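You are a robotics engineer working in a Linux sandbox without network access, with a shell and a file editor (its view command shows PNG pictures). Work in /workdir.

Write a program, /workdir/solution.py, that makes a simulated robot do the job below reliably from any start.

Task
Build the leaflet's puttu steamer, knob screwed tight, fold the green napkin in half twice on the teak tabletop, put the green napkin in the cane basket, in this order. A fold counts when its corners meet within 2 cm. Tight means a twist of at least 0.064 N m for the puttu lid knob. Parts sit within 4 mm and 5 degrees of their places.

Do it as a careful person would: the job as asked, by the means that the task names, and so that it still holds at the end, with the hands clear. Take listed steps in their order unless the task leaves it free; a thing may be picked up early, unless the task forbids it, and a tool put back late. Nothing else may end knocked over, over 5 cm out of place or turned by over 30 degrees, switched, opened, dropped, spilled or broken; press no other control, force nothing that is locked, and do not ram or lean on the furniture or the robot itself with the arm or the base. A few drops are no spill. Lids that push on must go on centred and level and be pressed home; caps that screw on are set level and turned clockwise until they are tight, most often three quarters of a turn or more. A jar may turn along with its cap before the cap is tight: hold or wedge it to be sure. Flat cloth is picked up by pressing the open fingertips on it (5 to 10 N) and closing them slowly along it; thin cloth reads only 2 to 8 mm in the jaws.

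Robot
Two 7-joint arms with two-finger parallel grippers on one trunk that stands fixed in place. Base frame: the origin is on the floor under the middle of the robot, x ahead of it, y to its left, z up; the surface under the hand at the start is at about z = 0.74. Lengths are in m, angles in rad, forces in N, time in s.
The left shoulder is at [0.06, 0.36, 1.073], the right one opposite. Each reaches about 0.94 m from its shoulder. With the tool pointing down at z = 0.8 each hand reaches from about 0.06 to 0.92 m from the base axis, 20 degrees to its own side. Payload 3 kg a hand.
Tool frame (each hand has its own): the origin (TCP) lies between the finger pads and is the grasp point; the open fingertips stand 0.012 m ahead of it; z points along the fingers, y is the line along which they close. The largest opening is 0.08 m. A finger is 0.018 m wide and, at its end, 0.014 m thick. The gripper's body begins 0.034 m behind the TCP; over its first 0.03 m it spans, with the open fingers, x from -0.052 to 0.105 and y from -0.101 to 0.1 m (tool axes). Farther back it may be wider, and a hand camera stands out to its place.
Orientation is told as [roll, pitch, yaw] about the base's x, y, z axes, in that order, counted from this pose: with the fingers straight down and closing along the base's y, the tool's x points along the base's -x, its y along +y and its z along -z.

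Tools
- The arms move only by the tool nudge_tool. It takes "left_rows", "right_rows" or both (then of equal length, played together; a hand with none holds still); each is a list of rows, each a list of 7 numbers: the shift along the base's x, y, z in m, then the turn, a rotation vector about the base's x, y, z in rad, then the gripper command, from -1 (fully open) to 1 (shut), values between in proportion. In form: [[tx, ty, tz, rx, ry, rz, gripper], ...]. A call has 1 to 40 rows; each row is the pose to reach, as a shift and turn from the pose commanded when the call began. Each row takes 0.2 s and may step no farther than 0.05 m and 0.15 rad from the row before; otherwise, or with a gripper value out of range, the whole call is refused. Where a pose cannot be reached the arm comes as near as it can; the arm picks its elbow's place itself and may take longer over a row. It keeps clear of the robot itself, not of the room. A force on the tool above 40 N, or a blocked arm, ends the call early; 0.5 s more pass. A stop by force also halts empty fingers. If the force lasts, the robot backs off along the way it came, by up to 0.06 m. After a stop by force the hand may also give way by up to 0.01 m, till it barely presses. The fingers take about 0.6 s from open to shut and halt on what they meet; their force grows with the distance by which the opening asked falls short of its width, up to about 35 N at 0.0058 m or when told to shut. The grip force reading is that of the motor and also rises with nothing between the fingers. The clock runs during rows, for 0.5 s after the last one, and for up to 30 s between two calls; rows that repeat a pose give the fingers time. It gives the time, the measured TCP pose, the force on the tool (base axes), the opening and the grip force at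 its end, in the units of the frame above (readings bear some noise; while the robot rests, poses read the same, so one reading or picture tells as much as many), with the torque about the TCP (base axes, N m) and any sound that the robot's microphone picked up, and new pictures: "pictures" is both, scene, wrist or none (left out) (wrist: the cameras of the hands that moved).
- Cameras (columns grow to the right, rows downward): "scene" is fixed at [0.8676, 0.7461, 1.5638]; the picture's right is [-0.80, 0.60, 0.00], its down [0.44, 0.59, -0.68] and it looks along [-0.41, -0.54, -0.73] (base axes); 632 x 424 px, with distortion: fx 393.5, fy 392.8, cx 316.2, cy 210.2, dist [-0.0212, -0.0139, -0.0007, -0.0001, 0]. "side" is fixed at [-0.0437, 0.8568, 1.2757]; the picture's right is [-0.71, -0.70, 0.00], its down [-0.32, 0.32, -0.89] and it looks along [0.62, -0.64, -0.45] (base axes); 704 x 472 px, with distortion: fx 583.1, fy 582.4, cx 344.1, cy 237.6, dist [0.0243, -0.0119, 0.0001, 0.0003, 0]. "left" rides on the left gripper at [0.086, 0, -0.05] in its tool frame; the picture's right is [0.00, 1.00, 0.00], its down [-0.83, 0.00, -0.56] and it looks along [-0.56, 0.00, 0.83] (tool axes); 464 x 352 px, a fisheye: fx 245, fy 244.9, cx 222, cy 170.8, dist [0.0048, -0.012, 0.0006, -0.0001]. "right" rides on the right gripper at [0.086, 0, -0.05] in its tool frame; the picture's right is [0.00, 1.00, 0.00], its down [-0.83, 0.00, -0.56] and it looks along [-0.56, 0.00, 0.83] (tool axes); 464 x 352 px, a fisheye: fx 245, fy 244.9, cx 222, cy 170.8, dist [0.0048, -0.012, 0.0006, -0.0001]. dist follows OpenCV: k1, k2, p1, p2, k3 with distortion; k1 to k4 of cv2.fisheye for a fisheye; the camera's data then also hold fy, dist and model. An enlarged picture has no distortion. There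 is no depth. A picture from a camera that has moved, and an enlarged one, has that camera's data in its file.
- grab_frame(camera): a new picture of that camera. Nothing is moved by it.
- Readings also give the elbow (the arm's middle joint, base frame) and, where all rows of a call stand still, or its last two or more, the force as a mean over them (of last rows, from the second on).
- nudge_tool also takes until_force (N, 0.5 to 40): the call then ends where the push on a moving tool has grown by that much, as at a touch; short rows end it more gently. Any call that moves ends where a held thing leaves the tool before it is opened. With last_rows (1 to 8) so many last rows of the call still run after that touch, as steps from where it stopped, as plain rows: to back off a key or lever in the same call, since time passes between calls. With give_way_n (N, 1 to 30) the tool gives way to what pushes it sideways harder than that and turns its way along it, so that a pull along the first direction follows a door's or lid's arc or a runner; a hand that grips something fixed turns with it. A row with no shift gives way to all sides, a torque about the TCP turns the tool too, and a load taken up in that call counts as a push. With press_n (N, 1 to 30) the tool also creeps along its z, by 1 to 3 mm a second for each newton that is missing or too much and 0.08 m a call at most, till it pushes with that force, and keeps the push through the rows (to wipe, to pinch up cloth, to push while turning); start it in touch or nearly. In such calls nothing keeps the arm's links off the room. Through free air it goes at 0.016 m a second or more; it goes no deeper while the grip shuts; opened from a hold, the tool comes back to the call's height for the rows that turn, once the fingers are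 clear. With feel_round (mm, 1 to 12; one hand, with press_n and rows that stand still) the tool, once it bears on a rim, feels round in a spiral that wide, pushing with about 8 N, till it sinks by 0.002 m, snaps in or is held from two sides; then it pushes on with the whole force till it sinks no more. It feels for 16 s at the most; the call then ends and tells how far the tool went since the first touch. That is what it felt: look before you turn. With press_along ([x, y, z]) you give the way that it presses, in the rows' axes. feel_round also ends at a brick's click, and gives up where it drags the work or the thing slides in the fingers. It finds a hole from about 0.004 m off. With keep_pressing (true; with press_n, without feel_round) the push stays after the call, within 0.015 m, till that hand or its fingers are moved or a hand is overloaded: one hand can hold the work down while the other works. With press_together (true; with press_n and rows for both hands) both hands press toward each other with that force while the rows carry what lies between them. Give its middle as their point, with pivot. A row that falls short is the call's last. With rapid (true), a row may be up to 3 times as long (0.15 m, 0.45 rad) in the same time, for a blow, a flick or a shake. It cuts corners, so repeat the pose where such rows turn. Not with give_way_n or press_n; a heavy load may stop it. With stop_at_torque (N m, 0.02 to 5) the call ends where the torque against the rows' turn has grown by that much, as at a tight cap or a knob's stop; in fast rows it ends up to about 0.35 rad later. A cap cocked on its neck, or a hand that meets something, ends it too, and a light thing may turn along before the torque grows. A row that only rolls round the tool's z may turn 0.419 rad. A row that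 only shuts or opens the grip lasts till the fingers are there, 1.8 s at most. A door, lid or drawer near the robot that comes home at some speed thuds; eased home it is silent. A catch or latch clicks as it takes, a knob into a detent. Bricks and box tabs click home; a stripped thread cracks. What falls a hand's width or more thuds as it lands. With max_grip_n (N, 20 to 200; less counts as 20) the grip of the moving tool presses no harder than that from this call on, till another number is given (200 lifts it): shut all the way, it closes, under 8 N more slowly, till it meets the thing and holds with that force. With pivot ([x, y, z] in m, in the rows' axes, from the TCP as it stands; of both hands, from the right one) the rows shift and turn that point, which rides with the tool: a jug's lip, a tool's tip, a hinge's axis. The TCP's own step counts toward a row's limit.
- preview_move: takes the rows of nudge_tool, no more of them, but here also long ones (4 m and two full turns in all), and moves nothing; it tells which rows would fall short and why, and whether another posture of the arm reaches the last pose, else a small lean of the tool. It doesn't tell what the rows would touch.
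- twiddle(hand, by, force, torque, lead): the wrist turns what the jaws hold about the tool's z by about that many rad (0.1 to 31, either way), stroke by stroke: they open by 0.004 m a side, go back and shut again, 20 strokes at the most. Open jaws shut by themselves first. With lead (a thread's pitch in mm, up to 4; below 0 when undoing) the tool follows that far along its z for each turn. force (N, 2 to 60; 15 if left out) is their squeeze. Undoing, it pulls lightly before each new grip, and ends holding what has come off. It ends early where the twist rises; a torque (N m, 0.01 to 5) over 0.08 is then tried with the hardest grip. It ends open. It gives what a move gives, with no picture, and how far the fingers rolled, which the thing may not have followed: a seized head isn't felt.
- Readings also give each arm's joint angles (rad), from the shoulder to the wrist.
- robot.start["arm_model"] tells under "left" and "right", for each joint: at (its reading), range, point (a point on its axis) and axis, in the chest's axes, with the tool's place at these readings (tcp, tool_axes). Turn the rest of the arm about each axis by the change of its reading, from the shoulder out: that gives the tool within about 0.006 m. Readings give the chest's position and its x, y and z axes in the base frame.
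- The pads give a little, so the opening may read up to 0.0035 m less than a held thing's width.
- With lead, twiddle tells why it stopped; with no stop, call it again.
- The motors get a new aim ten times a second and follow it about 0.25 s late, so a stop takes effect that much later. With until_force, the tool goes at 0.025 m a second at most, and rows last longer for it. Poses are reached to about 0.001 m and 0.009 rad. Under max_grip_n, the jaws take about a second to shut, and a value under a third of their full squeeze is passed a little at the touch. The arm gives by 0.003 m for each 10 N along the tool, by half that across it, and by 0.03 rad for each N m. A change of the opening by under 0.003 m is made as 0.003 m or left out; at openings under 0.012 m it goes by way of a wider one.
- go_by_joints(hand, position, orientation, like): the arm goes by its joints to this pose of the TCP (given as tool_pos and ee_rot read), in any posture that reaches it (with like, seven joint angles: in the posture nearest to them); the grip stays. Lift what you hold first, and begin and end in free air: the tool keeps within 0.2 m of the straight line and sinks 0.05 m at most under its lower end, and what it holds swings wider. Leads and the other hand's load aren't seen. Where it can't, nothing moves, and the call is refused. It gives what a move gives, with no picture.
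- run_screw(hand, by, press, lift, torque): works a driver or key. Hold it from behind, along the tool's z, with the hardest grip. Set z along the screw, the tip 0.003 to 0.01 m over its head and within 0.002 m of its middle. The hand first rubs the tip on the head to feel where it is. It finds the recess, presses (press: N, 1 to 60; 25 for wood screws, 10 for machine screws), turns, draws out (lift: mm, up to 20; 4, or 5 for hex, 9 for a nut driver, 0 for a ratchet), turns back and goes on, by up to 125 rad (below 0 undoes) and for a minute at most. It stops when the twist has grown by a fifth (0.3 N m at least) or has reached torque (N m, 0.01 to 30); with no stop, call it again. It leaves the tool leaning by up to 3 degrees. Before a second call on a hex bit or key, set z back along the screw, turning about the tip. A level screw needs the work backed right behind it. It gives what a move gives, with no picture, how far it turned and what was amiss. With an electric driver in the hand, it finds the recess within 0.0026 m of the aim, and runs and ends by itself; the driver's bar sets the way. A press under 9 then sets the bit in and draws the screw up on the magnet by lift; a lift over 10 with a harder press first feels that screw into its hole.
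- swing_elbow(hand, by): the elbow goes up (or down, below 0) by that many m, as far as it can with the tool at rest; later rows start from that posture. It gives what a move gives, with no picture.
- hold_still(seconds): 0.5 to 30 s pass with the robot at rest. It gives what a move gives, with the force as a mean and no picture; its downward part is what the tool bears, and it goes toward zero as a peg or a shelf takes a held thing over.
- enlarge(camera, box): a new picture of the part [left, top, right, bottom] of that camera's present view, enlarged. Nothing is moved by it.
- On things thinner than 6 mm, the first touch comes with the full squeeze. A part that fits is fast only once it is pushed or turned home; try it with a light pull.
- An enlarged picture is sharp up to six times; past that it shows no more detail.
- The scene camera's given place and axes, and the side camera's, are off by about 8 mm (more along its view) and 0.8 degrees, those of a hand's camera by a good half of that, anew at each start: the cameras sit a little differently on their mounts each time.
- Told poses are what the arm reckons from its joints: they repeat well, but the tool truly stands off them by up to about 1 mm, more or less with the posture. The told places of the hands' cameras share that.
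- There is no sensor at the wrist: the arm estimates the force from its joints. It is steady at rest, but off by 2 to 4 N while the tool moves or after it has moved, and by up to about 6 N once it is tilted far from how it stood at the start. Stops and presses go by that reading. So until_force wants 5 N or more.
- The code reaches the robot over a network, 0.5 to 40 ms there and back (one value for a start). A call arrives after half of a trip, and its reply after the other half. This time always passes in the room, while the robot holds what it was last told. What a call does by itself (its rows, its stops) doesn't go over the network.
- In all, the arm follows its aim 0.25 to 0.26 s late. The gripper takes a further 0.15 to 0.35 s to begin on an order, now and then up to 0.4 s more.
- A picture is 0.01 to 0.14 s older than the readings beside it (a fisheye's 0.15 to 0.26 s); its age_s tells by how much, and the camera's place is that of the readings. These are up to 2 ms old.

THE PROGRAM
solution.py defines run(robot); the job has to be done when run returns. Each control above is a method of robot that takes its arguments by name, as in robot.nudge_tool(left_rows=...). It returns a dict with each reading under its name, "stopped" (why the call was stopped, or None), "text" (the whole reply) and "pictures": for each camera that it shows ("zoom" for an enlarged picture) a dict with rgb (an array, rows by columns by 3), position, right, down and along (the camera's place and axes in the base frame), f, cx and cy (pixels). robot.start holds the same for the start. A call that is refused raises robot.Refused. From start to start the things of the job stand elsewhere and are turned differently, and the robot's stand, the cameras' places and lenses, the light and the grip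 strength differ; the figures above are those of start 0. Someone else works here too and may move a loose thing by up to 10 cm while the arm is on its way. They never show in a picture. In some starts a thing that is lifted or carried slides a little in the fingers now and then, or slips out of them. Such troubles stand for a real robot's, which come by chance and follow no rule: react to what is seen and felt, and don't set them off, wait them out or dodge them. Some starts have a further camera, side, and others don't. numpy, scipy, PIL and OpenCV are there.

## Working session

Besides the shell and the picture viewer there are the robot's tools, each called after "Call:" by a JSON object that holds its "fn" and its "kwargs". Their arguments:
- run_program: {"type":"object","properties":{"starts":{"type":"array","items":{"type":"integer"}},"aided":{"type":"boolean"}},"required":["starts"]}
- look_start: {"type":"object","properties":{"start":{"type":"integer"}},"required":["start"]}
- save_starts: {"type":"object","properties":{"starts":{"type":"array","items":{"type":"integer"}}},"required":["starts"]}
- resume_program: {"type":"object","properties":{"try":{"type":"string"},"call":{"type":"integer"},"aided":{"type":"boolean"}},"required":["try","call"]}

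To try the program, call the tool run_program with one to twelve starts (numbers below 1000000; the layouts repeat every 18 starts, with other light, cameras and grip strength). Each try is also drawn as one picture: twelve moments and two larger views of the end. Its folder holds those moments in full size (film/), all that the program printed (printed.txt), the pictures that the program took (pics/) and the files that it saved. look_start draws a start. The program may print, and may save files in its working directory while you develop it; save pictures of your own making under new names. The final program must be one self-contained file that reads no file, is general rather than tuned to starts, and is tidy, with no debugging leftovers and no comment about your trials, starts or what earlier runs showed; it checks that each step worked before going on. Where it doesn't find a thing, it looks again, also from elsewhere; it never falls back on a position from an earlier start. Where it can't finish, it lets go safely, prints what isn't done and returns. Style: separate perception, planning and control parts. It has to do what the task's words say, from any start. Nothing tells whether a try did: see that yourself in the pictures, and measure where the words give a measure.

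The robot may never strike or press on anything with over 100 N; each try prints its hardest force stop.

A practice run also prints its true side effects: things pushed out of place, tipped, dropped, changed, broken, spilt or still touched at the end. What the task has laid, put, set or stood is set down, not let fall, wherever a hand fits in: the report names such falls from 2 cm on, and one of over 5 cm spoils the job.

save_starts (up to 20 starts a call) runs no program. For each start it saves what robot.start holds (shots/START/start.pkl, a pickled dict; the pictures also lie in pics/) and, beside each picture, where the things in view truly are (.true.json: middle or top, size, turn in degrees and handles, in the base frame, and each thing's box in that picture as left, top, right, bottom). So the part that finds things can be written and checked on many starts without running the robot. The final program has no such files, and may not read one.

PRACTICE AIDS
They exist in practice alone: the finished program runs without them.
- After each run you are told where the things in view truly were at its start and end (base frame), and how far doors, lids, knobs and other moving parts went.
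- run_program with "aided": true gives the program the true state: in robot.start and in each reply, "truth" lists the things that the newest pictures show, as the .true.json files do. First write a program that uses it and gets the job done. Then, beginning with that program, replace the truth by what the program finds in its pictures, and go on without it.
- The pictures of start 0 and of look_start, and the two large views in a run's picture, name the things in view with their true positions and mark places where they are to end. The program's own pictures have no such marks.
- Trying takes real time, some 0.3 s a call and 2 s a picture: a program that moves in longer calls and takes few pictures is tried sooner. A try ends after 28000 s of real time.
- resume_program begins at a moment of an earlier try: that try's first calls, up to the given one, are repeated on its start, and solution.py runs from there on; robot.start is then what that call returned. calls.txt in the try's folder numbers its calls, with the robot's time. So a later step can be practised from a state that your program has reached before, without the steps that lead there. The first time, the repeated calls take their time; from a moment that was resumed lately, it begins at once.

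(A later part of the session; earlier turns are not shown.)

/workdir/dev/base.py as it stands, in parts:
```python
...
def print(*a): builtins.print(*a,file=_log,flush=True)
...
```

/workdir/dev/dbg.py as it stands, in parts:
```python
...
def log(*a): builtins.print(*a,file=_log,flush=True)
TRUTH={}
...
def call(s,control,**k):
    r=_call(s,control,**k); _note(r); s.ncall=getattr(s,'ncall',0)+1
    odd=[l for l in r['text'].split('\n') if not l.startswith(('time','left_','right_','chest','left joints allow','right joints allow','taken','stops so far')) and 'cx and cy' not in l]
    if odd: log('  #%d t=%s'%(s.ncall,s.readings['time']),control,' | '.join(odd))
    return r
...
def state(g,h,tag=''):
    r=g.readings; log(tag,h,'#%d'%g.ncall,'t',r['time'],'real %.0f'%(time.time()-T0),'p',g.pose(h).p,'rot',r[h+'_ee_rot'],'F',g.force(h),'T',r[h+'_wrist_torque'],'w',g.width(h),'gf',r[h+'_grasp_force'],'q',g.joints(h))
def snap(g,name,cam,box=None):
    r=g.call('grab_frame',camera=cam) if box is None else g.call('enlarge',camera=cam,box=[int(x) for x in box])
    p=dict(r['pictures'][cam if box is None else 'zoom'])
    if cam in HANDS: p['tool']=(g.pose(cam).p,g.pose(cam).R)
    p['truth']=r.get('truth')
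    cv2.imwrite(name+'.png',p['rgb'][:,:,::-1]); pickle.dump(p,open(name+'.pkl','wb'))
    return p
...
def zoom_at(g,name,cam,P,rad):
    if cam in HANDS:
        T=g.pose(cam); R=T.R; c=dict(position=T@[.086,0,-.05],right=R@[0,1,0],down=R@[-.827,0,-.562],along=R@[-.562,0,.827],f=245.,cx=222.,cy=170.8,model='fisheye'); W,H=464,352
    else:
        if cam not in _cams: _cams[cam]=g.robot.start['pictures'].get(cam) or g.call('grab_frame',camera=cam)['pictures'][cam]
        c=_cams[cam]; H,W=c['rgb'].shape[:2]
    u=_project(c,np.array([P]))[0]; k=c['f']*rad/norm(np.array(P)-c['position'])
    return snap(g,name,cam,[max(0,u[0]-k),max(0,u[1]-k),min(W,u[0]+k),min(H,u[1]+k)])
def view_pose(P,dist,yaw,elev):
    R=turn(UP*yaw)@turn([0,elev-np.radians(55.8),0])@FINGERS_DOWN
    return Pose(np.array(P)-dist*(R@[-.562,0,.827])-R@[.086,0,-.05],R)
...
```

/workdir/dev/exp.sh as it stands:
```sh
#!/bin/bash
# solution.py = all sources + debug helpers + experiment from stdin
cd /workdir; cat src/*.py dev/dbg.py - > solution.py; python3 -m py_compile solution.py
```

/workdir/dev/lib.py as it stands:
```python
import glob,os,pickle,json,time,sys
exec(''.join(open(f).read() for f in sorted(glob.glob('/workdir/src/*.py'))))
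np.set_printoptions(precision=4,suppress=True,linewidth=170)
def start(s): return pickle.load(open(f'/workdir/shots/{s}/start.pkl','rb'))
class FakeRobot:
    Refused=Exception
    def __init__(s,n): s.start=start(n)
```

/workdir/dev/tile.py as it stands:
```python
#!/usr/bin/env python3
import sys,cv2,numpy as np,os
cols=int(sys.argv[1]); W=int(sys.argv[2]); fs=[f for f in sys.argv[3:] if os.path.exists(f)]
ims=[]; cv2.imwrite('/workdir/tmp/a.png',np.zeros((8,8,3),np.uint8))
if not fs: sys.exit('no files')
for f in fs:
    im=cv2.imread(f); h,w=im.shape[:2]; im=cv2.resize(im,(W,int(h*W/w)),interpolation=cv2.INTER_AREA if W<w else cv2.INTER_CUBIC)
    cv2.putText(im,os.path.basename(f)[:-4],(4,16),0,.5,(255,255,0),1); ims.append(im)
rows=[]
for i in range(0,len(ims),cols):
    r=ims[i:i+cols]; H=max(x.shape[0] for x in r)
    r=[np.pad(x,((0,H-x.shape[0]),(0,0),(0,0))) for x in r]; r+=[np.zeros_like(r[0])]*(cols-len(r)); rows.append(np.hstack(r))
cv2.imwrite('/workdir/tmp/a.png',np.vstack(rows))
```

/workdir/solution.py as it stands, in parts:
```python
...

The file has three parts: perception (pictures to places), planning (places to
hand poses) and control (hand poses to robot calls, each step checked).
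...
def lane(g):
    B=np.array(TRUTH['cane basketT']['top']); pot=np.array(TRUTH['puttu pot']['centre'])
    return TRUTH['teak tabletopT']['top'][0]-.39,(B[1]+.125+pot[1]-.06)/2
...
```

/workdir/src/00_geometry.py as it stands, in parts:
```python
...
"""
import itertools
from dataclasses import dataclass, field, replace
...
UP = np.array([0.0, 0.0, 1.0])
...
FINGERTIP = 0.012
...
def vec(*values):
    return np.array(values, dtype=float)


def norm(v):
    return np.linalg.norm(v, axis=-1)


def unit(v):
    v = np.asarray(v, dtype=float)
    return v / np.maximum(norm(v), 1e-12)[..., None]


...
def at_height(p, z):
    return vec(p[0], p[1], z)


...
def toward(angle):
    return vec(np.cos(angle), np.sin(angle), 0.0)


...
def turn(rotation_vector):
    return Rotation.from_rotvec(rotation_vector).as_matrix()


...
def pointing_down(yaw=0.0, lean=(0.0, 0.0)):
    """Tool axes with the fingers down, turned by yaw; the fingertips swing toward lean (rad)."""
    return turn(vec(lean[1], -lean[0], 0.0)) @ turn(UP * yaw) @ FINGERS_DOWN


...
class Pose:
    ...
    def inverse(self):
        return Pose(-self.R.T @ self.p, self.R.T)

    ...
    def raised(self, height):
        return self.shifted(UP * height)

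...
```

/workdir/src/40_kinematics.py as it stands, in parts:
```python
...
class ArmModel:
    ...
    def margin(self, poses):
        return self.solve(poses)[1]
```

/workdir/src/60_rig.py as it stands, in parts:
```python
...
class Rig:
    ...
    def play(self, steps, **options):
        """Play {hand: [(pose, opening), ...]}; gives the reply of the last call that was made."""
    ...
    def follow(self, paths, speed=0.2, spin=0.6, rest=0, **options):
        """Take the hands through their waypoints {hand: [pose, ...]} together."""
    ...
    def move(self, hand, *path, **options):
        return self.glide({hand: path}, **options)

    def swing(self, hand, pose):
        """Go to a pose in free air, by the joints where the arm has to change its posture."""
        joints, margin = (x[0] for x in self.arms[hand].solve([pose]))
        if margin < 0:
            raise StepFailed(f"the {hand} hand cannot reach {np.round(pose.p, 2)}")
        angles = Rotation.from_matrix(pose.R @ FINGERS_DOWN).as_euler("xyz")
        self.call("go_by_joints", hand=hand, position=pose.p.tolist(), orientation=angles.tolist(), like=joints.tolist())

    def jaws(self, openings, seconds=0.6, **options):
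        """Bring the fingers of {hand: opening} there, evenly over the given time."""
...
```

View /workdir/tmp/a.png

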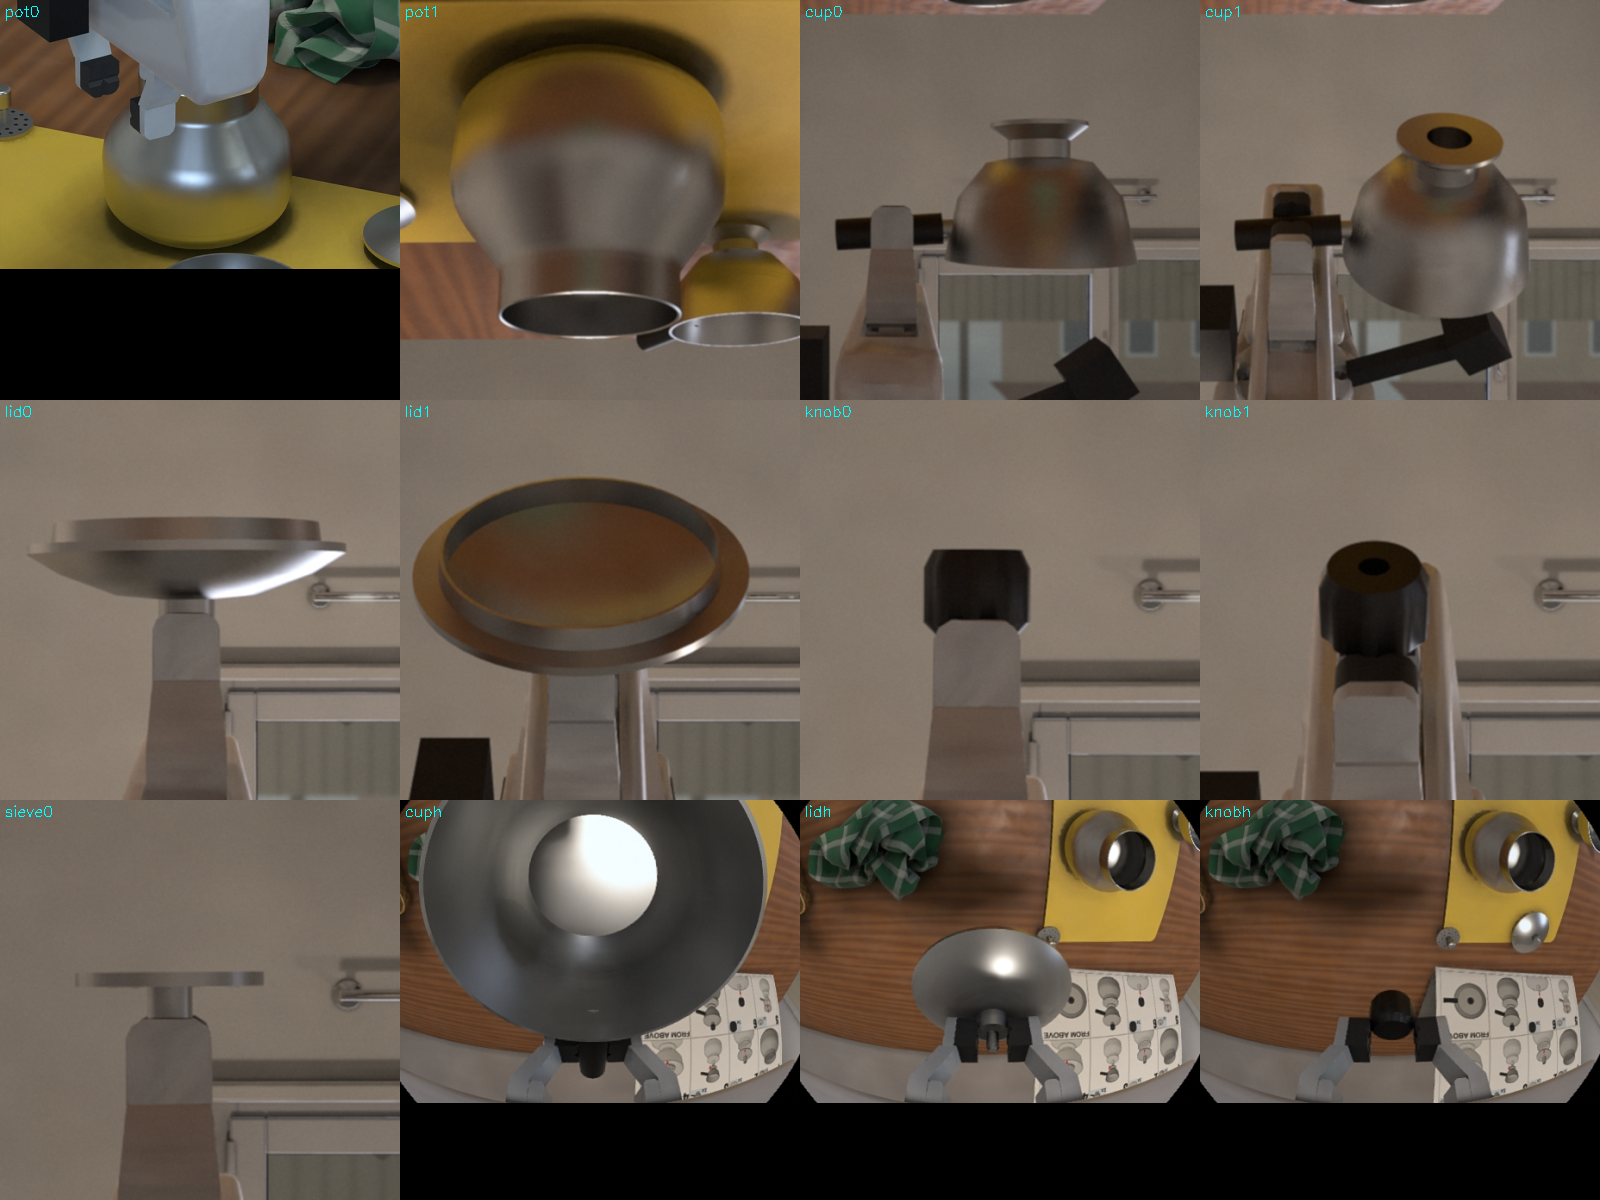

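```bash
cd /workdir; python3 - <<'E'
import pickle,json,glob,numpy as np
for f in ['runs/004_start4/cup0.pkl','runs/004_start4/cuph.pkl','runs/003_start4/noz0.pkl']:
    p=pickle.load(open(f,'rb')); print({k:(v.shape if k=='rgb' else (None if k=='truth' else v)) for k,v in p.items()})
s=pickle.load(open('shots/0/start.pkl','rb')); print({k:(v.shape if k=='rgb' else v) for k,v in s['pictures']['scene'].items()})
for n in range(18):
    T={}
    for f in glob.glob(f'shots/{n}/pics/*.true.json'):
        for t in json.load(open(f))['things']: T[t['name']]=t
    print(n,' '.join('%s %s%s'%(k[:3] if k!='x' else k,T[v]['centre'][:2],'' if not T[v].get('tilt') else ' t%d z%.3f'%(T[v]['tilt'],T[v]['centre'][2])) for k,v in dict(pot='puttu pot',noz='steam nozzle',cup='puttu cup',sie='sieve disc',lid='puttu cup lid',kno='puttu lid knob').items() if v in T).replace(', ',','), T['puttu cup']['yaw'])
E
grep -n "def run" -A45 runs/004_start4/solution.py | tail -50
```

```text
{'position': array([ 0.4993, -0.11  ,  0.9815]), 'right': array([-1.    ,  0.0042, -0.001 ]), 'down': array([-0.001 , -0.0011,  1.    ]), 'along': array([0.0042, 1.    , 0.0012]), 'f': 846.2, 'cx': 119.3, 'cy': 221.2, 'age_s': 0.205, 'rgb': (464, 464, 3), 'tool': (array([ 0.5001, -0.0201,  1.0235]), array([[-0.00100953, -0.99999341,  0.00348581],
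       [-0.56199457,  0.0034506 ,  0.82713372],
       [-0.82714031, -0.00112399, -0.56199435]])), 'truth': None}
{'position': array([0.4129, 0.2197, 1.0516]), 'right': array([ 6.0e-04,  1.0e+00, -1.2e-03]), 'down': array([8.272e-01, 2.000e-04, 5.621e-01]), 'along': array([ 0.5621, -0.0014, -0.8272]), 'f': 245.0, 'cx': 222.0, 'cy': 170.8, 'fy': 244.9, 'dist': array([ 0.0048, -0.012 ,  0.0006, -0.0001]), 'model': 'fisheye', 'age_s': 0.22, 'rgb': (352, 464, 3), 'tool': (array([0.5011, 0.2192, 1.0003]), array([[-1.      ,  0.      ,  0.      ],
       [ 0.      ,  0.999998, -0.002   ],
       [ 0.      , -0.002   , -0.999998]])), 'truth': None}
{'position': array([0.247 , 0.3614, 1.0202]), 'right': array([-0.002 ,  1.    ,  0.0019]), 'down': array([0.9845, 0.0016, 0.1755]), 'along': array([ 0.1755,  0.0022, -0.9845]), 'f': 1018.8, 'cx': 231.8, 'cy': 233.2, 'age_s': 0.226, 'rgb': (464, 464, 3), 'tool': (array([0.3069, 0.3614, 0.9379]), array([[-0.91267662, -0.003     , -0.4086715 ],
       [-0.00273804,  0.9999955 , -0.00122602],
       [ 0.40867334,  0.        , -0.91268072]])), 'truth': None}
{'position': array([0.8676, 0.7461, 1.5638]), 'right': array([-0.8001,  0.5999,  0.    ]), 'down': array([ 0.4409,  0.588 , -0.6781]), 'along': array([-0.4068, -0.5426, -0.7349]), 'f': 393.5, 'cx': 316.2, 'cy': 210.2, 'fy': 392.8, 'dist': array([-0.0212, -0.0139, -0.0007, -0.0001,  0.    ]), 'model': 'radial', 'age_s': 0.105, 'rgb': (424, 632, 3)}
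0 pot [0.541,0.308] noz [0.374,0.277] cup [0.405,0.494] sie [0.659,0.395] lid [0.563,0.477] kno [0.397,0.352] 59.0
1 pot [0.554,0.429] noz [0.418,0.459] cup [0.465,0.613] sie [0.722,0.517] t25 z0.761 lid [0.609,0.65] kno [0.409,0.549] 179.0
2 pot [0.541,0.332] noz [0.411,0.259] t18 z0.770 cup [0.468,0.471] sie [0.662,0.271] lid [0.65,0.476] kno [0.695,0.349] 177.0
3 pot [0.482,0.342] noz [0.348,0.291] cup [0.367,0.497] sie [0.622,0.361] lid [0.543,0.541] t14 z0.768 kno [0.387,0.388] 173.0
4 pot [0.436,0.377] noz [0.293,0.362] cup [0.362,0.573] sie [0.595,0.319] lid [0.579,0.486] kno [0.3,0.446] 54.0
5 pot [0.574,0.43] noz [0.416,0.428] cup [0.506,0.624] sie [0.715,0.513] lid [0.68,0.638] kno [0.445,0.526] 25.0
6 pot [0.529,0.281] noz [0.344,0.236] cup [0.43,0.474] sie [0.643,0.299] lid [0.604,0.462] kno [0.367,0.347] -150.0
7 pot [0.539,0.467] noz [0.403,0.416] t16 z0.769 cup [0.484,0.662] sie [0.542,0.584] lid [0.628,0.636] kno [0.652,0.565] -1.0
8 pot [0.539,0.408] noz [0.406,0.358] t18 z0.770 cup [0.448,0.68] t65 z0.764 sie [0.698,0.37] lid [0.602,0.603] kno [0.757,0.571] t180 z0.749 42.0
9 pot [0.572,0.367] noz [0.427,0.366] cup [0.486,0.523] sie [0.71,0.441] lid [0.626,0.566] kno [0.378,0.434] -176.0
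10 pot [0.513,0.425] t13 z0.797 noz [0.353,0.476] cup [0.414,0.642] sie [0.64,0.482] lid [0.557,0.639] kno [0.36,0.577] -179.0
11 pot [0.536,0.422] noz [0.377,0.369] cup [0.49,0.593] sie [0.696,0.388] lid [0.629,0.564] kno [0.406,0.48] -117.0
12 pot [0.471,0.278] noz [0.28,0.29] cup [0.4,0.495] sie [0.613,0.263] t25 z0.761 lid [0.592,0.365] kno [0.264,0.491] t32 z0.754 -113.0
13 pot [0.502,0.342] noz [0.346,0.318] cup [0.325,0.561] sie [0.624,0.39] lid [0.618,0.549] kno [0.396,0.593] t89 z0.752 98.0
14 pot [0.531,0.443] noz [0.378,0.429] t19 z0.770 cup [0.521,0.69] sie [0.683,0.507] lid [0.672,0.64] kno [0.488,0.551] 167.0
15 pot [0.472,0.388] noz [0.31,0.431] cup [0.282,0.604] sie [0.597,0.576] lid [0.499,0.593] kno [0.519,0.509] 26.0
16 pot [0.469,0.363] noz [0.337,0.349] cup [0.404,0.566] sie [0.649,0.443] lid [0.576,0.571] kno [0.32,0.468] -74.0
17 pot [0.486,0.387] noz [0.317,0.36] t16 z0.769 cup [0.392,0.681] t65 z0.764 sie [0.602,0.468] lid [0.555,0.597] kno [0.281,0.462] 27.0
84:def run(robot):
85-    g=Rig(robot); T=dict(g.truth)
86-    S=np.array([0.5,0.22,1.0])
87-    g.move('left',[0.45,0.45,1.05],down())
88-    g.look_from('right',S+[0,0,-.02],0.33,np.pi/2,0.0); g.state('right')
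89-    for key,name,rad,z in [('noz','steam nozzle',.05,.788),('sieve','sieve disc',.03,.772),('lid','puttu cup lid',.055,.787),('knob','puttu lid knob',.025,.770),('cup','puttu cup',.085,.80)]:
90-        P=np.array(T[name]['centre']); P[2]=z; yaw=np.pi/2*0; off=np.zeros(3); C=P.copy()
91-        if key=='cup':
92-            a=np.radians(T[name]['yaw']); P=P+0.042*np.array([np.cos(a),np.sin(a),0]); yaw=a; off=np.array([-.04,0,0])
93-        g.move('left',P+[0,0,.15],down(yaw),g=0.0)
94-        g.move('left',P,down(yaw),v=.1); g.move('left',P,down(yaw),until_force=8); g.state('left',key)
95-        g.jaws('left',0,4); g.state('left',key)
96-        g.move('left',P+[0,0,.2],down(yaw))
97-        g.move('left',S,down(0)); g.state('left',key)
98-        g.zoom_at(f'{key}0','right',S+[0,0,-.015]+off,rad)
99-        g.snap(f'{key}h','left')
100-        g.move('left',S,rv([-.6,0,0])@down(0))
101-        g.zoom_at(f'{key}1','right',S+[0,0,-.015]+off,rad)
102-        g.move('left',P+[0,0,.2],down(yaw))
103-        g.move('left',P+[0,0,.01],down(yaw),v=.1)
104-        g.move('left',P+[0,0,-.003],down(yaw),until_force=6);g.state('left',key)
105-        g.jaws('left',0.04,4)
106-        g.move('left',P+[0,0,.15],down(yaw))
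107-    P=np.array(T['puttu pot']['centre'])
108-    g.zoom_at('pot0','side',P,.08)
109-    g.move('left',[0.45,0.55,1.05],down())
110-    g.look_from('right',P,0.35,np.pi/2,np.radians(22)); g.zoom_at('pot1','right',P,.08)
```

```bash
cd /workdir; cat > src/10_camera.py <<'E'
# ---------------------------------------------------------------------------
# Perception: cameras
# ---------------------------------------------------------------------------

class View:
    """One picture with its camera; `tool` is the pose of the hand that carries the camera."""

    def __init__(self, picture, tool=None):
        self.rgb = picture["rgb"]
        self.size = np.array(self.rgb.shape[1::-1])
        self.focal = vec(picture["f"], picture.get("fy", picture["f"]))
        self.centre = vec(picture["cx"], picture["cy"])
        self.fisheye = picture.get("model") == "fisheye"
        self.distortion = np.array(picture.get("dist", np.zeros(5)))
        axes = np.array([picture["right"], picture["down"], picture["along"]]).T
        self.told = Pose(np.array(picture["position"]), Rotation.from_matrix(axes).as_matrix())
        self.camera = self.told
        self.tool = tool

    def corrected(self, error):
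        """Take the camera to sit off its told place by a shift and a turn in its own axes."""
        self.camera = self.told @ Pose(error[:3], turn(error[3:]))
        return self

    def project(self, points):
        local = (np.asarray(points) - self.camera.p) @ self.camera.R
        flat = local[..., :2] / np.maximum(local[..., 2:], 1e-3)
        radius = norm(flat)[..., None] + 1e-12
        if self.fisheye:
            angle = np.arctan(radius)
            flat = flat / radius * angle * np.polyval([*self.distortion[::-1], 1.0], angle ** 2)
        elif self.distortion.any():
            flat = flat * np.polyval([*self.distortion[1::-1], 1.0], np.minimum(radius, 1.3) ** 2)
        return self.centre + self.focal * flat

    def sees(self, pixels, border=2):
        return ((pixels >= border) & (pixels <= self.size - 1 - border)).all(axis=-1)

    def cast(self, pixels, height):
        """Where the rays through pixels of a picture without distortion meet a level plane."""
        flat = (np.asarray(pixels) - self.centre) / self.focal
        rays = np.concatenate([flat, np.ones_like(flat[..., :1])], axis=-1) @ self.camera.R.T
        return self.camera.p + rays * (height - self.camera.p[2]) / rays[..., 2:]

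    def sample(self, image, pixels):
        """The image's values at the pixels, interpolated."""
        flat = np.asarray(pixels, dtype=np.float32).reshape(-1, 2)
        padded = np.pad(flat, ((0, -len(flat) % 256), (0, 0))).reshape(-1, 256, 2)
        values = cv2.remap(image, padded, None, cv2.INTER_LINEAR, borderMode=cv2.BORDER_REPLICATE)
        return values.reshape(-1, *image.shape[2:])[:len(flat)].reshape(*pixels.shape[:-1], *image.shape[2:])


E
cat > dev/prof.py <<'E'
# rectify a picture on to the plane through a part's axis that faces the camera, with a mm grid
from lib import *
def rect(f,foot,axis=UP,R=.07,H=(-.01,.11),s=6000):
    p=pickle.load(open(f,'rb')); v=View(p); foot=np.array(foot)
    side=unit(np.cross(axis,v.camera.p-foot))
    r,z=np.meshgrid(np.arange(-R,R,1/s),np.arange(H[1],H[0],-1/s))
    im=v.sample(v.rgb,v.project(foot+r[...,None]*side+z[...,None]*axis))[:,:,::-1].copy()
    im=(255*(im/255.)**.7).astype(np.uint8)
    for k in np.arange(-.1,.13,.005):
        c=(0,255,255) if round(k*1000)%10==0 else (0,120,120)
        x=int((k+R)*s); y=int((H[1]-k)*s)
        for yy in range(0,im.shape[0],6):
            if 0<=x<im.shape[1]: im[yy,x]=c
        if 0<=y<im.shape[0]: im[y,::6]=c
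        if round(k*1000)%10==0:
            cv2.putText(im,'%d'%round(k*1000),(x+1,12),0,.4,(255,255,0),1); cv2.putText(im,'%d'%round(k*1000),(0,y-1),0,.4,(255,255,0),1)
    return im
if __name__=='__main__':
    d='/workdir/runs/004_start4/'
    S=vec(.5011,.2192,1.0003)
    cv2.imwrite('/workdir/tmp/p0.png',rect(d+'cup0.pkl',S+[-.0665,0,-.05],R=.05,H=(-.01,.07),s=8000))
    cv2.imwrite('/workdir/tmp/p1.png',rect(d+'lid0.pkl',S+[0,0,-.037],R=.05,H=(-.01,.04),s=8000))
    cv2.imwrite('/workdir/tmp/p2.png',rect(d+'pot1.pkl',[.436,.377,.75],R=.0667,H=(-.01,.11),s=6000))
    cv2.imwrite('/workdir/tmp/p3.png',rect(d+'knob0.pkl',S+[0,0,-.02],R=.025,H=(-.005,.035),s=16000))
E
cd dev; python3 prof.py; cd ..; python3 dev/tile.py 2 800 tmp/p[0-3].png
```

```text
(no output)
```

View /workdir/tmp/a.png

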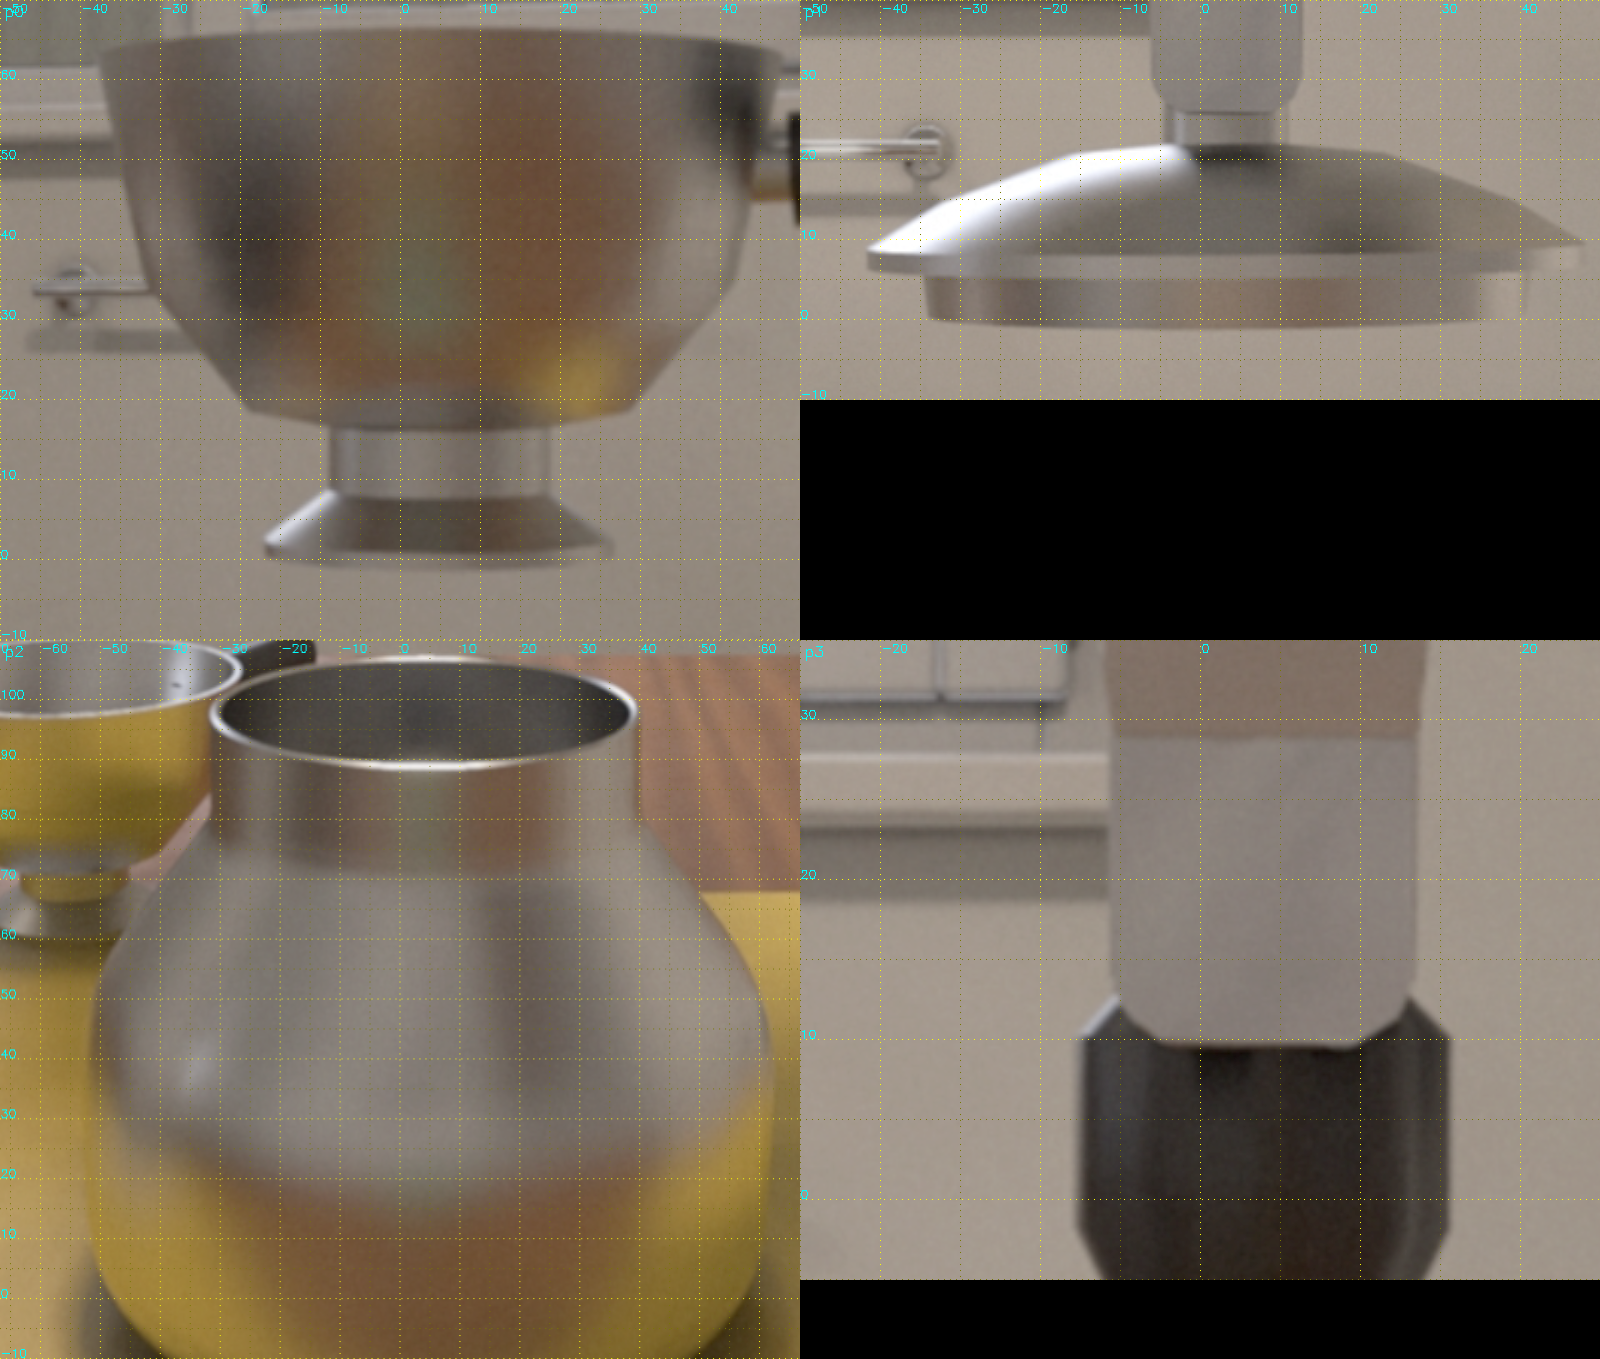

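```bash
cd /workdir; cat > src/20_shapes.py <<'E'
# ---------------------------------------------------------------------------
# Perception: the steamer's parts
# ---------------------------------------------------------------------------

@dataclass(frozen=True, eq=False)
class Shape:
    """A turned part. Its frame has the origin in the middle of the foot, z up the axis and x along the handle."""
    name: str
    profile: np.ndarray
    handle: tuple = None

    @property
    def height(self):
        return self.profile[:, 1].max()

    @property
    def radius(self):
        return self.profile[:, 0].max()

    @functools.cached_property
    def surface(self):
        points = turned_points(self.profile)
        if self.handle:
            near, far, height, radius = self.handle
            rod = turned_points(np.array([(radius, near), (radius, far)]))
            points = np.r_[points, rod[:, ::-1] + UP * height]
        return points


def ring(radius, height, count):
    angles = np.linspace(0, 2 * np.pi, count, endpoint=False)
    return np.c_[radius * np.cos(angles), radius * np.sin(angles), np.full(count, height)]


def turned_points(profile, spacing=0.006):
    outline = [np.linspace(a, b, int(norm(b - a) / spacing) + 1, endpoint=False) for a, b in itertools.pairwise(profile)]
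    return np.concatenate([ring(r, z, int(2 * np.pi * r / spacing) + 6) for r, z in np.concatenate([*outline, profile[-1:]])])


def millimetres(*rows):
    return np.array(rows, dtype=float) / 1000


POT = Shape("pot", millimetres((48, 0), (56.5, 10), (57.5, 45), (52, 58), (35.5, 78), (35.5, 98)))
NOZZLE = Shape("nozzle", millimetres((32, 0), (32, 8), (40, 8), (40, 10), (9, 22), (9, 41), (5, 44)))
CUP = Shape("cup", millimetres((22, 0), (22, 2), (13.8, 8.5), (13.8, 16), (24, 18), (36.5, 34), (43, 62)),
            handle=(0.045, 0.092, 0.048, 0.007))
SIEVE = Shape("sieve", millimetres((21, 0), (21, 3), (4.5, 3), (4.5, 12), (6.5, 12), (6.5, 28)))
LID = Shape("lid", millimetres((37.5, 0), (37.5, 6), (45, 6), (45, 9), (36, 14.5), (20, 20.5), (7.2, 22), (7.2, 30),
                               (2.5, 30), (2.5, 40)))
KNOB = Shape("knob", millimetres((9.5, 0), (11.7, 3), (11.7, 16), (9.5, 19)))
PARTS = (POT, NOZZLE, CUP, SIEVE, LID, KNOB)


E
sed -i 's/^import itertools/import functools\nimport itertools/' src/00_geometry.py
cat > src/42_clearance.py <<'E'
# ---------------------------------------------------------------------------
# Planning: room for the hand and the arm
# ---------------------------------------------------------------------------

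def hand_boxes(opening):
    """The gripper as boxes (low corner, high corner) in the tool frame; the four of the fingers come first."""
    half = opening / 2
    boxes = []
    for side in (-1, 1):
        boxes.append([(-0.009, side * half, -0.008), (0.009, side * (half + 0.014), FINGERTIP)])
        boxes.append([(-0.011, side * half, -0.034), (0.011, side * (half + 0.027), -0.008)])
    boxes += [[(-0.03, -0.102, -0.11), (0.03, 0.102, -0.034)], [(-0.053, -0.04, -0.11), (0.107, 0.04, -0.034)],
              [(-0.06, -0.06, -0.25), (0.06, 0.06, -0.11)]]
    return np.sort(np.array(boxes), axis=1)


def hand_clearance(poses, boxes, points, most=0.03):
    """For each pose, the least distance from the boxes to the points."""
    room = np.full(len(poses), most)
    middles, halves = boxes.mean(axis=1).astype(np.float32), (np.diff(boxes, axis=1)[:, 0] / 2).astype(np.float32)
    for i, pose in enumerate(poses):
        local = ((points - pose.p) @ pose.R).astype(np.float32)
        local = local[((local > boxes[:, 0].min(axis=0) - most) & (local < boxes[:, 1].max(axis=0) + most)).all(axis=1)]
        if len(local):
            outside = np.abs(local[:, None] - middles) - halves
            room[i] = min(most, (norm(np.maximum(outside, 0)) + np.minimum(outside.max(axis=2), 0)).min())
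    return room


E
cat >> dev/dbg.py <<'E'
NAMES={POT:'puttu pot',NOZZLE:'steam nozzle',CUP:'puttu cup',SIEVE:'sieve disc',LID:'puttu cup lid',KNOB:'puttu lid knob'}
def tpose(S):
    t=TRUTH[NAMES[S]]; R=turn(UP*np.radians(t['yaw'])); c=np.array(t['centre'])
    return Pose(c-R@[.0245 if S is CUP else 0,0,S.height/2],R)
def tlog(tag,*Ss):
    for S in Ss:
        t=TRUTH[NAMES[S]]; log(' ',tag,S.name,'foot',tpose(S).p,'yaw',t['yaw'],'tilt',t['tilt'],{k:v for k,v in t.items() if k not in('name','centre','size','yaw','tilt','box','foot_top_z')})
def which():
    import glob
    return (round(TRUTH['puttu pot']['centre'][0],3),round(TRUTH['puttu pot']['centre'][1],3))
E
cat > tmp/e.py <<'E'
def obst(skip):
    pts=[tpose(S)@S.surface for S in PARTS if S not in skip]
    t=TRUTH['puttu steamer leaflet']; R=turn(UP*np.radians(t['yaw']))
    a,b=np.meshgrid(np.arange(-.21,.211,.01),np.arange(-1,1.01,.05))
    pts.append(at_height(t['centre'],.74)+np.c_[a.ravel(),.0965*b.ravel(),.265*(1-abs(b.ravel()))]@R.T)
    return np.concatenate(pts)
def choose(g,cands,w,skip):
    c=hand_clearance(cands,hand_boxes(w),obst(skip)); m=np.minimum(g.arms['left'].margin(cands),g.arms['left'].margin([q.raised(.12) for q in cands]))
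    i=int(np.argmax(np.minimum(c,.02)*20+np.minimum(m,.3)+.05*m-10*(m<.02))); log('choose',i,c[i],m[i]); return cands[i]
def pick(g,S,locs,w):
    P=tpose(S); G=choose(g,[P@l for l in locs],w,[S]); g.swing('left',Pose(at_height(G.p,1.0),G.R)); g.jaws({'left':w},.2)
    g.move('left',G.raised(.03)); g.move('left',G,speed=.06); snap(g,S.name+'_pre','left'); g.jaws({'left':0},.8); state(g,'left','grasp '+S.name)
    held=g.pose('left').inverse()@P
    g.move('left',Pose(at_height(G.p,1.02),G.R)); snap(g,S.name+'_held','left'); zoom_at(g,S.name+'_heldz','left',(g.pose('left')@held)@[0,0,S.height/2],S.radius*1.4+.005)
    tlog('held',S); log('  expected',(g.pose('left')@held).p); return held
def over(g,S,held,P,w,skip):
    G=choose(g,[Pose(P,turn(UP*y))@held.inverse() for y in np.arange(0,6.28,.26)],w,skip); g.swing('left',Pose(at_height(G.p,1.03),G.R)); return G
def axial(h): return [Pose(UP*h,pointing_down(y)) for y in np.arange(0,6.28,.26)]
def look(g,name,P,rad=.09):
    zoom_at(g,name,'right',P,rad)
@guarded
def run(g):
    V={(.541,.308):0,(.574,.43):1,(.529,.281):2,(.572,.367):3,(.536,.422):4,(.469,.363):5}[which()]; log('variant',V)
    L='left'; pot=tpose(POT).p
    c=[view_pose(pot+UP*.14,.33,y,e) for y in (1.,1.2,1.4,1.6) for e in (.1,.2,.3)]; m=g.arms['right'].margin(c); g.swing('right',c[int(np.argmax(np.minimum(m,.2)))]); state(g,'right')
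    if V==0:
        g.swing(L,Pose(pot+UP*.3,pointing_down(0))); snap(g,'hand0','right'); zoom_at(g,'hand1','right',pot+UP*.35,.14); state(g,L)
        g.swing(L,Pose(pot+UP*.3,pointing_down(-np.pi/2))); zoom_at(g,'hand2','right',pot+UP*.35,.14); state(g,L)
    held=pick(g,NOZZLE,axial(.040),.04); G=over(g,NOZZLE,held,pot+UP*.098,.04,[NOZZLE])
    g.move(L,G.raised(.02)); look(g,'n_over',pot+UP*.12,.06); g.move(L,G.raised(.005),speed=.05)
    g.follow({L:[G.raised(-.02)]},until_force=6); state(g,L,'nozzle down'); g.jaws({L:.04}); g.move(L,g.pose(L).raised(.1)); look(g,'n_on',pot+UP*.12,.06); tlog('on',POT,NOZZLE)
    top_=tpose(NOZZLE).p+UP*.044
    if V in(0,3,5): locs=[Pose(vec(.062,0,.051),pointing_down(y)) for y in (0,np.pi)]; w=.035
    elif V in(1,4): locs=[Pose(toward(a)*.0405+UP*.057,pointing_down(a+y)) for a in np.arange(.8,5.5,.26) for y in (np.pi/2,-np.pi/2)]; w=.025
    else: locs=axial(.05); w=.02
    if V==2:
        P=tpose(CUP); G=choose(g,[P@l for l in locs],w,[CUP]); g.swing(L,Pose(at_height(G.p,1.0),G.R)); g.jaws({L:w},.2); g.move(L,G,speed=.1); g.jaws({L:.08},1.4); state(g,L,'inside')
        held=g.pose(L).inverse()@P; g.move(L,Pose(at_height(G.p,1.02),G.R)); snap(g,'cup_held',L); tlog('held',CUP)
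    else: held=pick(g,CUP,locs,w)
    G=over(g,CUP,held,top_,w,[CUP]); g.move(L,G.raised(.01)); look(g,'c_over',top_+UP*.01,.06); tlog('over',CUP)
    g.follow({L:[G.raised(-.03)]},until_force=6); state(g,L,'cup touch'); look(g,'c_touch',top_+UP*.01,.06); tlog('touch',CUP,NOZZLE)
    if V!=5:
      for n in (10,16,22,30):
        r=g.play({L:[(g.pose(L),g.opening[L])]*5},press_n=n); state(g,L,'press %d'%n); look(g,'c_p%d'%n,top_+UP*.01,.06); tlog('press',CUP)
        if 'click' in r['text']: break
    g.jaws({L:w}); g.move(L,g.pose(L).raised(.1)); look(g,'c_on',top_+UP*.01,.08); tlog('on',POT,NOZZLE,CUP)
    if V in(3,5):
        C=tpose(CUP).p; g.jaws({L:0}); g.move(L,Pose(C+UP*.12,g.pose(L).R)); g.move(L,Pose(C+UP*.045,g.pose(L).R),speed=.1)
        g.follow({L:[Pose(C+UP*.0,g.pose(L).R)]},until_force=6); state(g,L,'floor touch')
        for n in (10,16,22,30):
            r=g.play({L:[(g.pose(L),0)]*5},press_n=n); state(g,L,'press %d'%n)
        g.move(L,g.pose(L).raised(.13)); look(g,'c_on2',top_+UP*.01,.08); tlog('on',POT,NOZZLE,CUP)
    C=tpose(CUP).p
    held=pick(g,SIEVE,axial(.028),.03); G=over(g,SIEVE,held,C+UP*.02,.02,[SIEVE]); g.move(L,G.raised(.06)); g.move(L,G.raised(.008),speed=.06)
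    g.follow({L:[G.raised(-.02)]},until_force=6); state(g,L,'sieve down'); g.jaws({L:.022}); g.move(L,g.pose(L).raised(.12)); snap(g,'s_on',L); tlog('on',CUP,SIEVE)
    held=pick(g,LID,axial(.0355),.035); G=over(g,LID,held,C+UP*.056,.035,[LID]); g.move(L,G.raised(.015)); 
    g.follow({L:[G.raised(-.02)]},until_force=6); state(g,L,'lid down'); g.jaws({L:.035}); g.move(L,g.pose(L).raised(.1)); look(g,'l_on',C+UP*.06,.06); tlog('on',CUP,LID)
    D=tpose(LID).p
    held=pick(g,KNOB,axial(.018),.04); G=over(g,KNOB,held,D+UP*.04,.04,[KNOB]); g.move(L,G.raised(.005)); look(g,'k_over',D+UP*.045,.03); snap(g,'k_overh',L); tlog('over',KNOB,LID)
    g.follow({L:[G.raised(-.02)]},until_force=6); state(g,L,'knob down'); look(g,'k_touch',D+UP*.045,.03); tlog('touch',KNOB,LID)
    for i in range(4):
        r=g.call('twiddle',hand=L,by=[3,3,6,6][i],force=20,torque=.1,lead=1.0); state(g,L,'twiddle'); look(g,'k_t%d'%i,D+UP*.045,.03); tlog('tw',KNOB,LID,CUP,NOZZLE,POT)
    g.opening[L]=.04; g.move(L,g.pose(L).raised(.1)); look(g,'end',pot+UP*.12,.13)
E
dev/exp.sh < tmp/e.py
```

```text
(no output)
```

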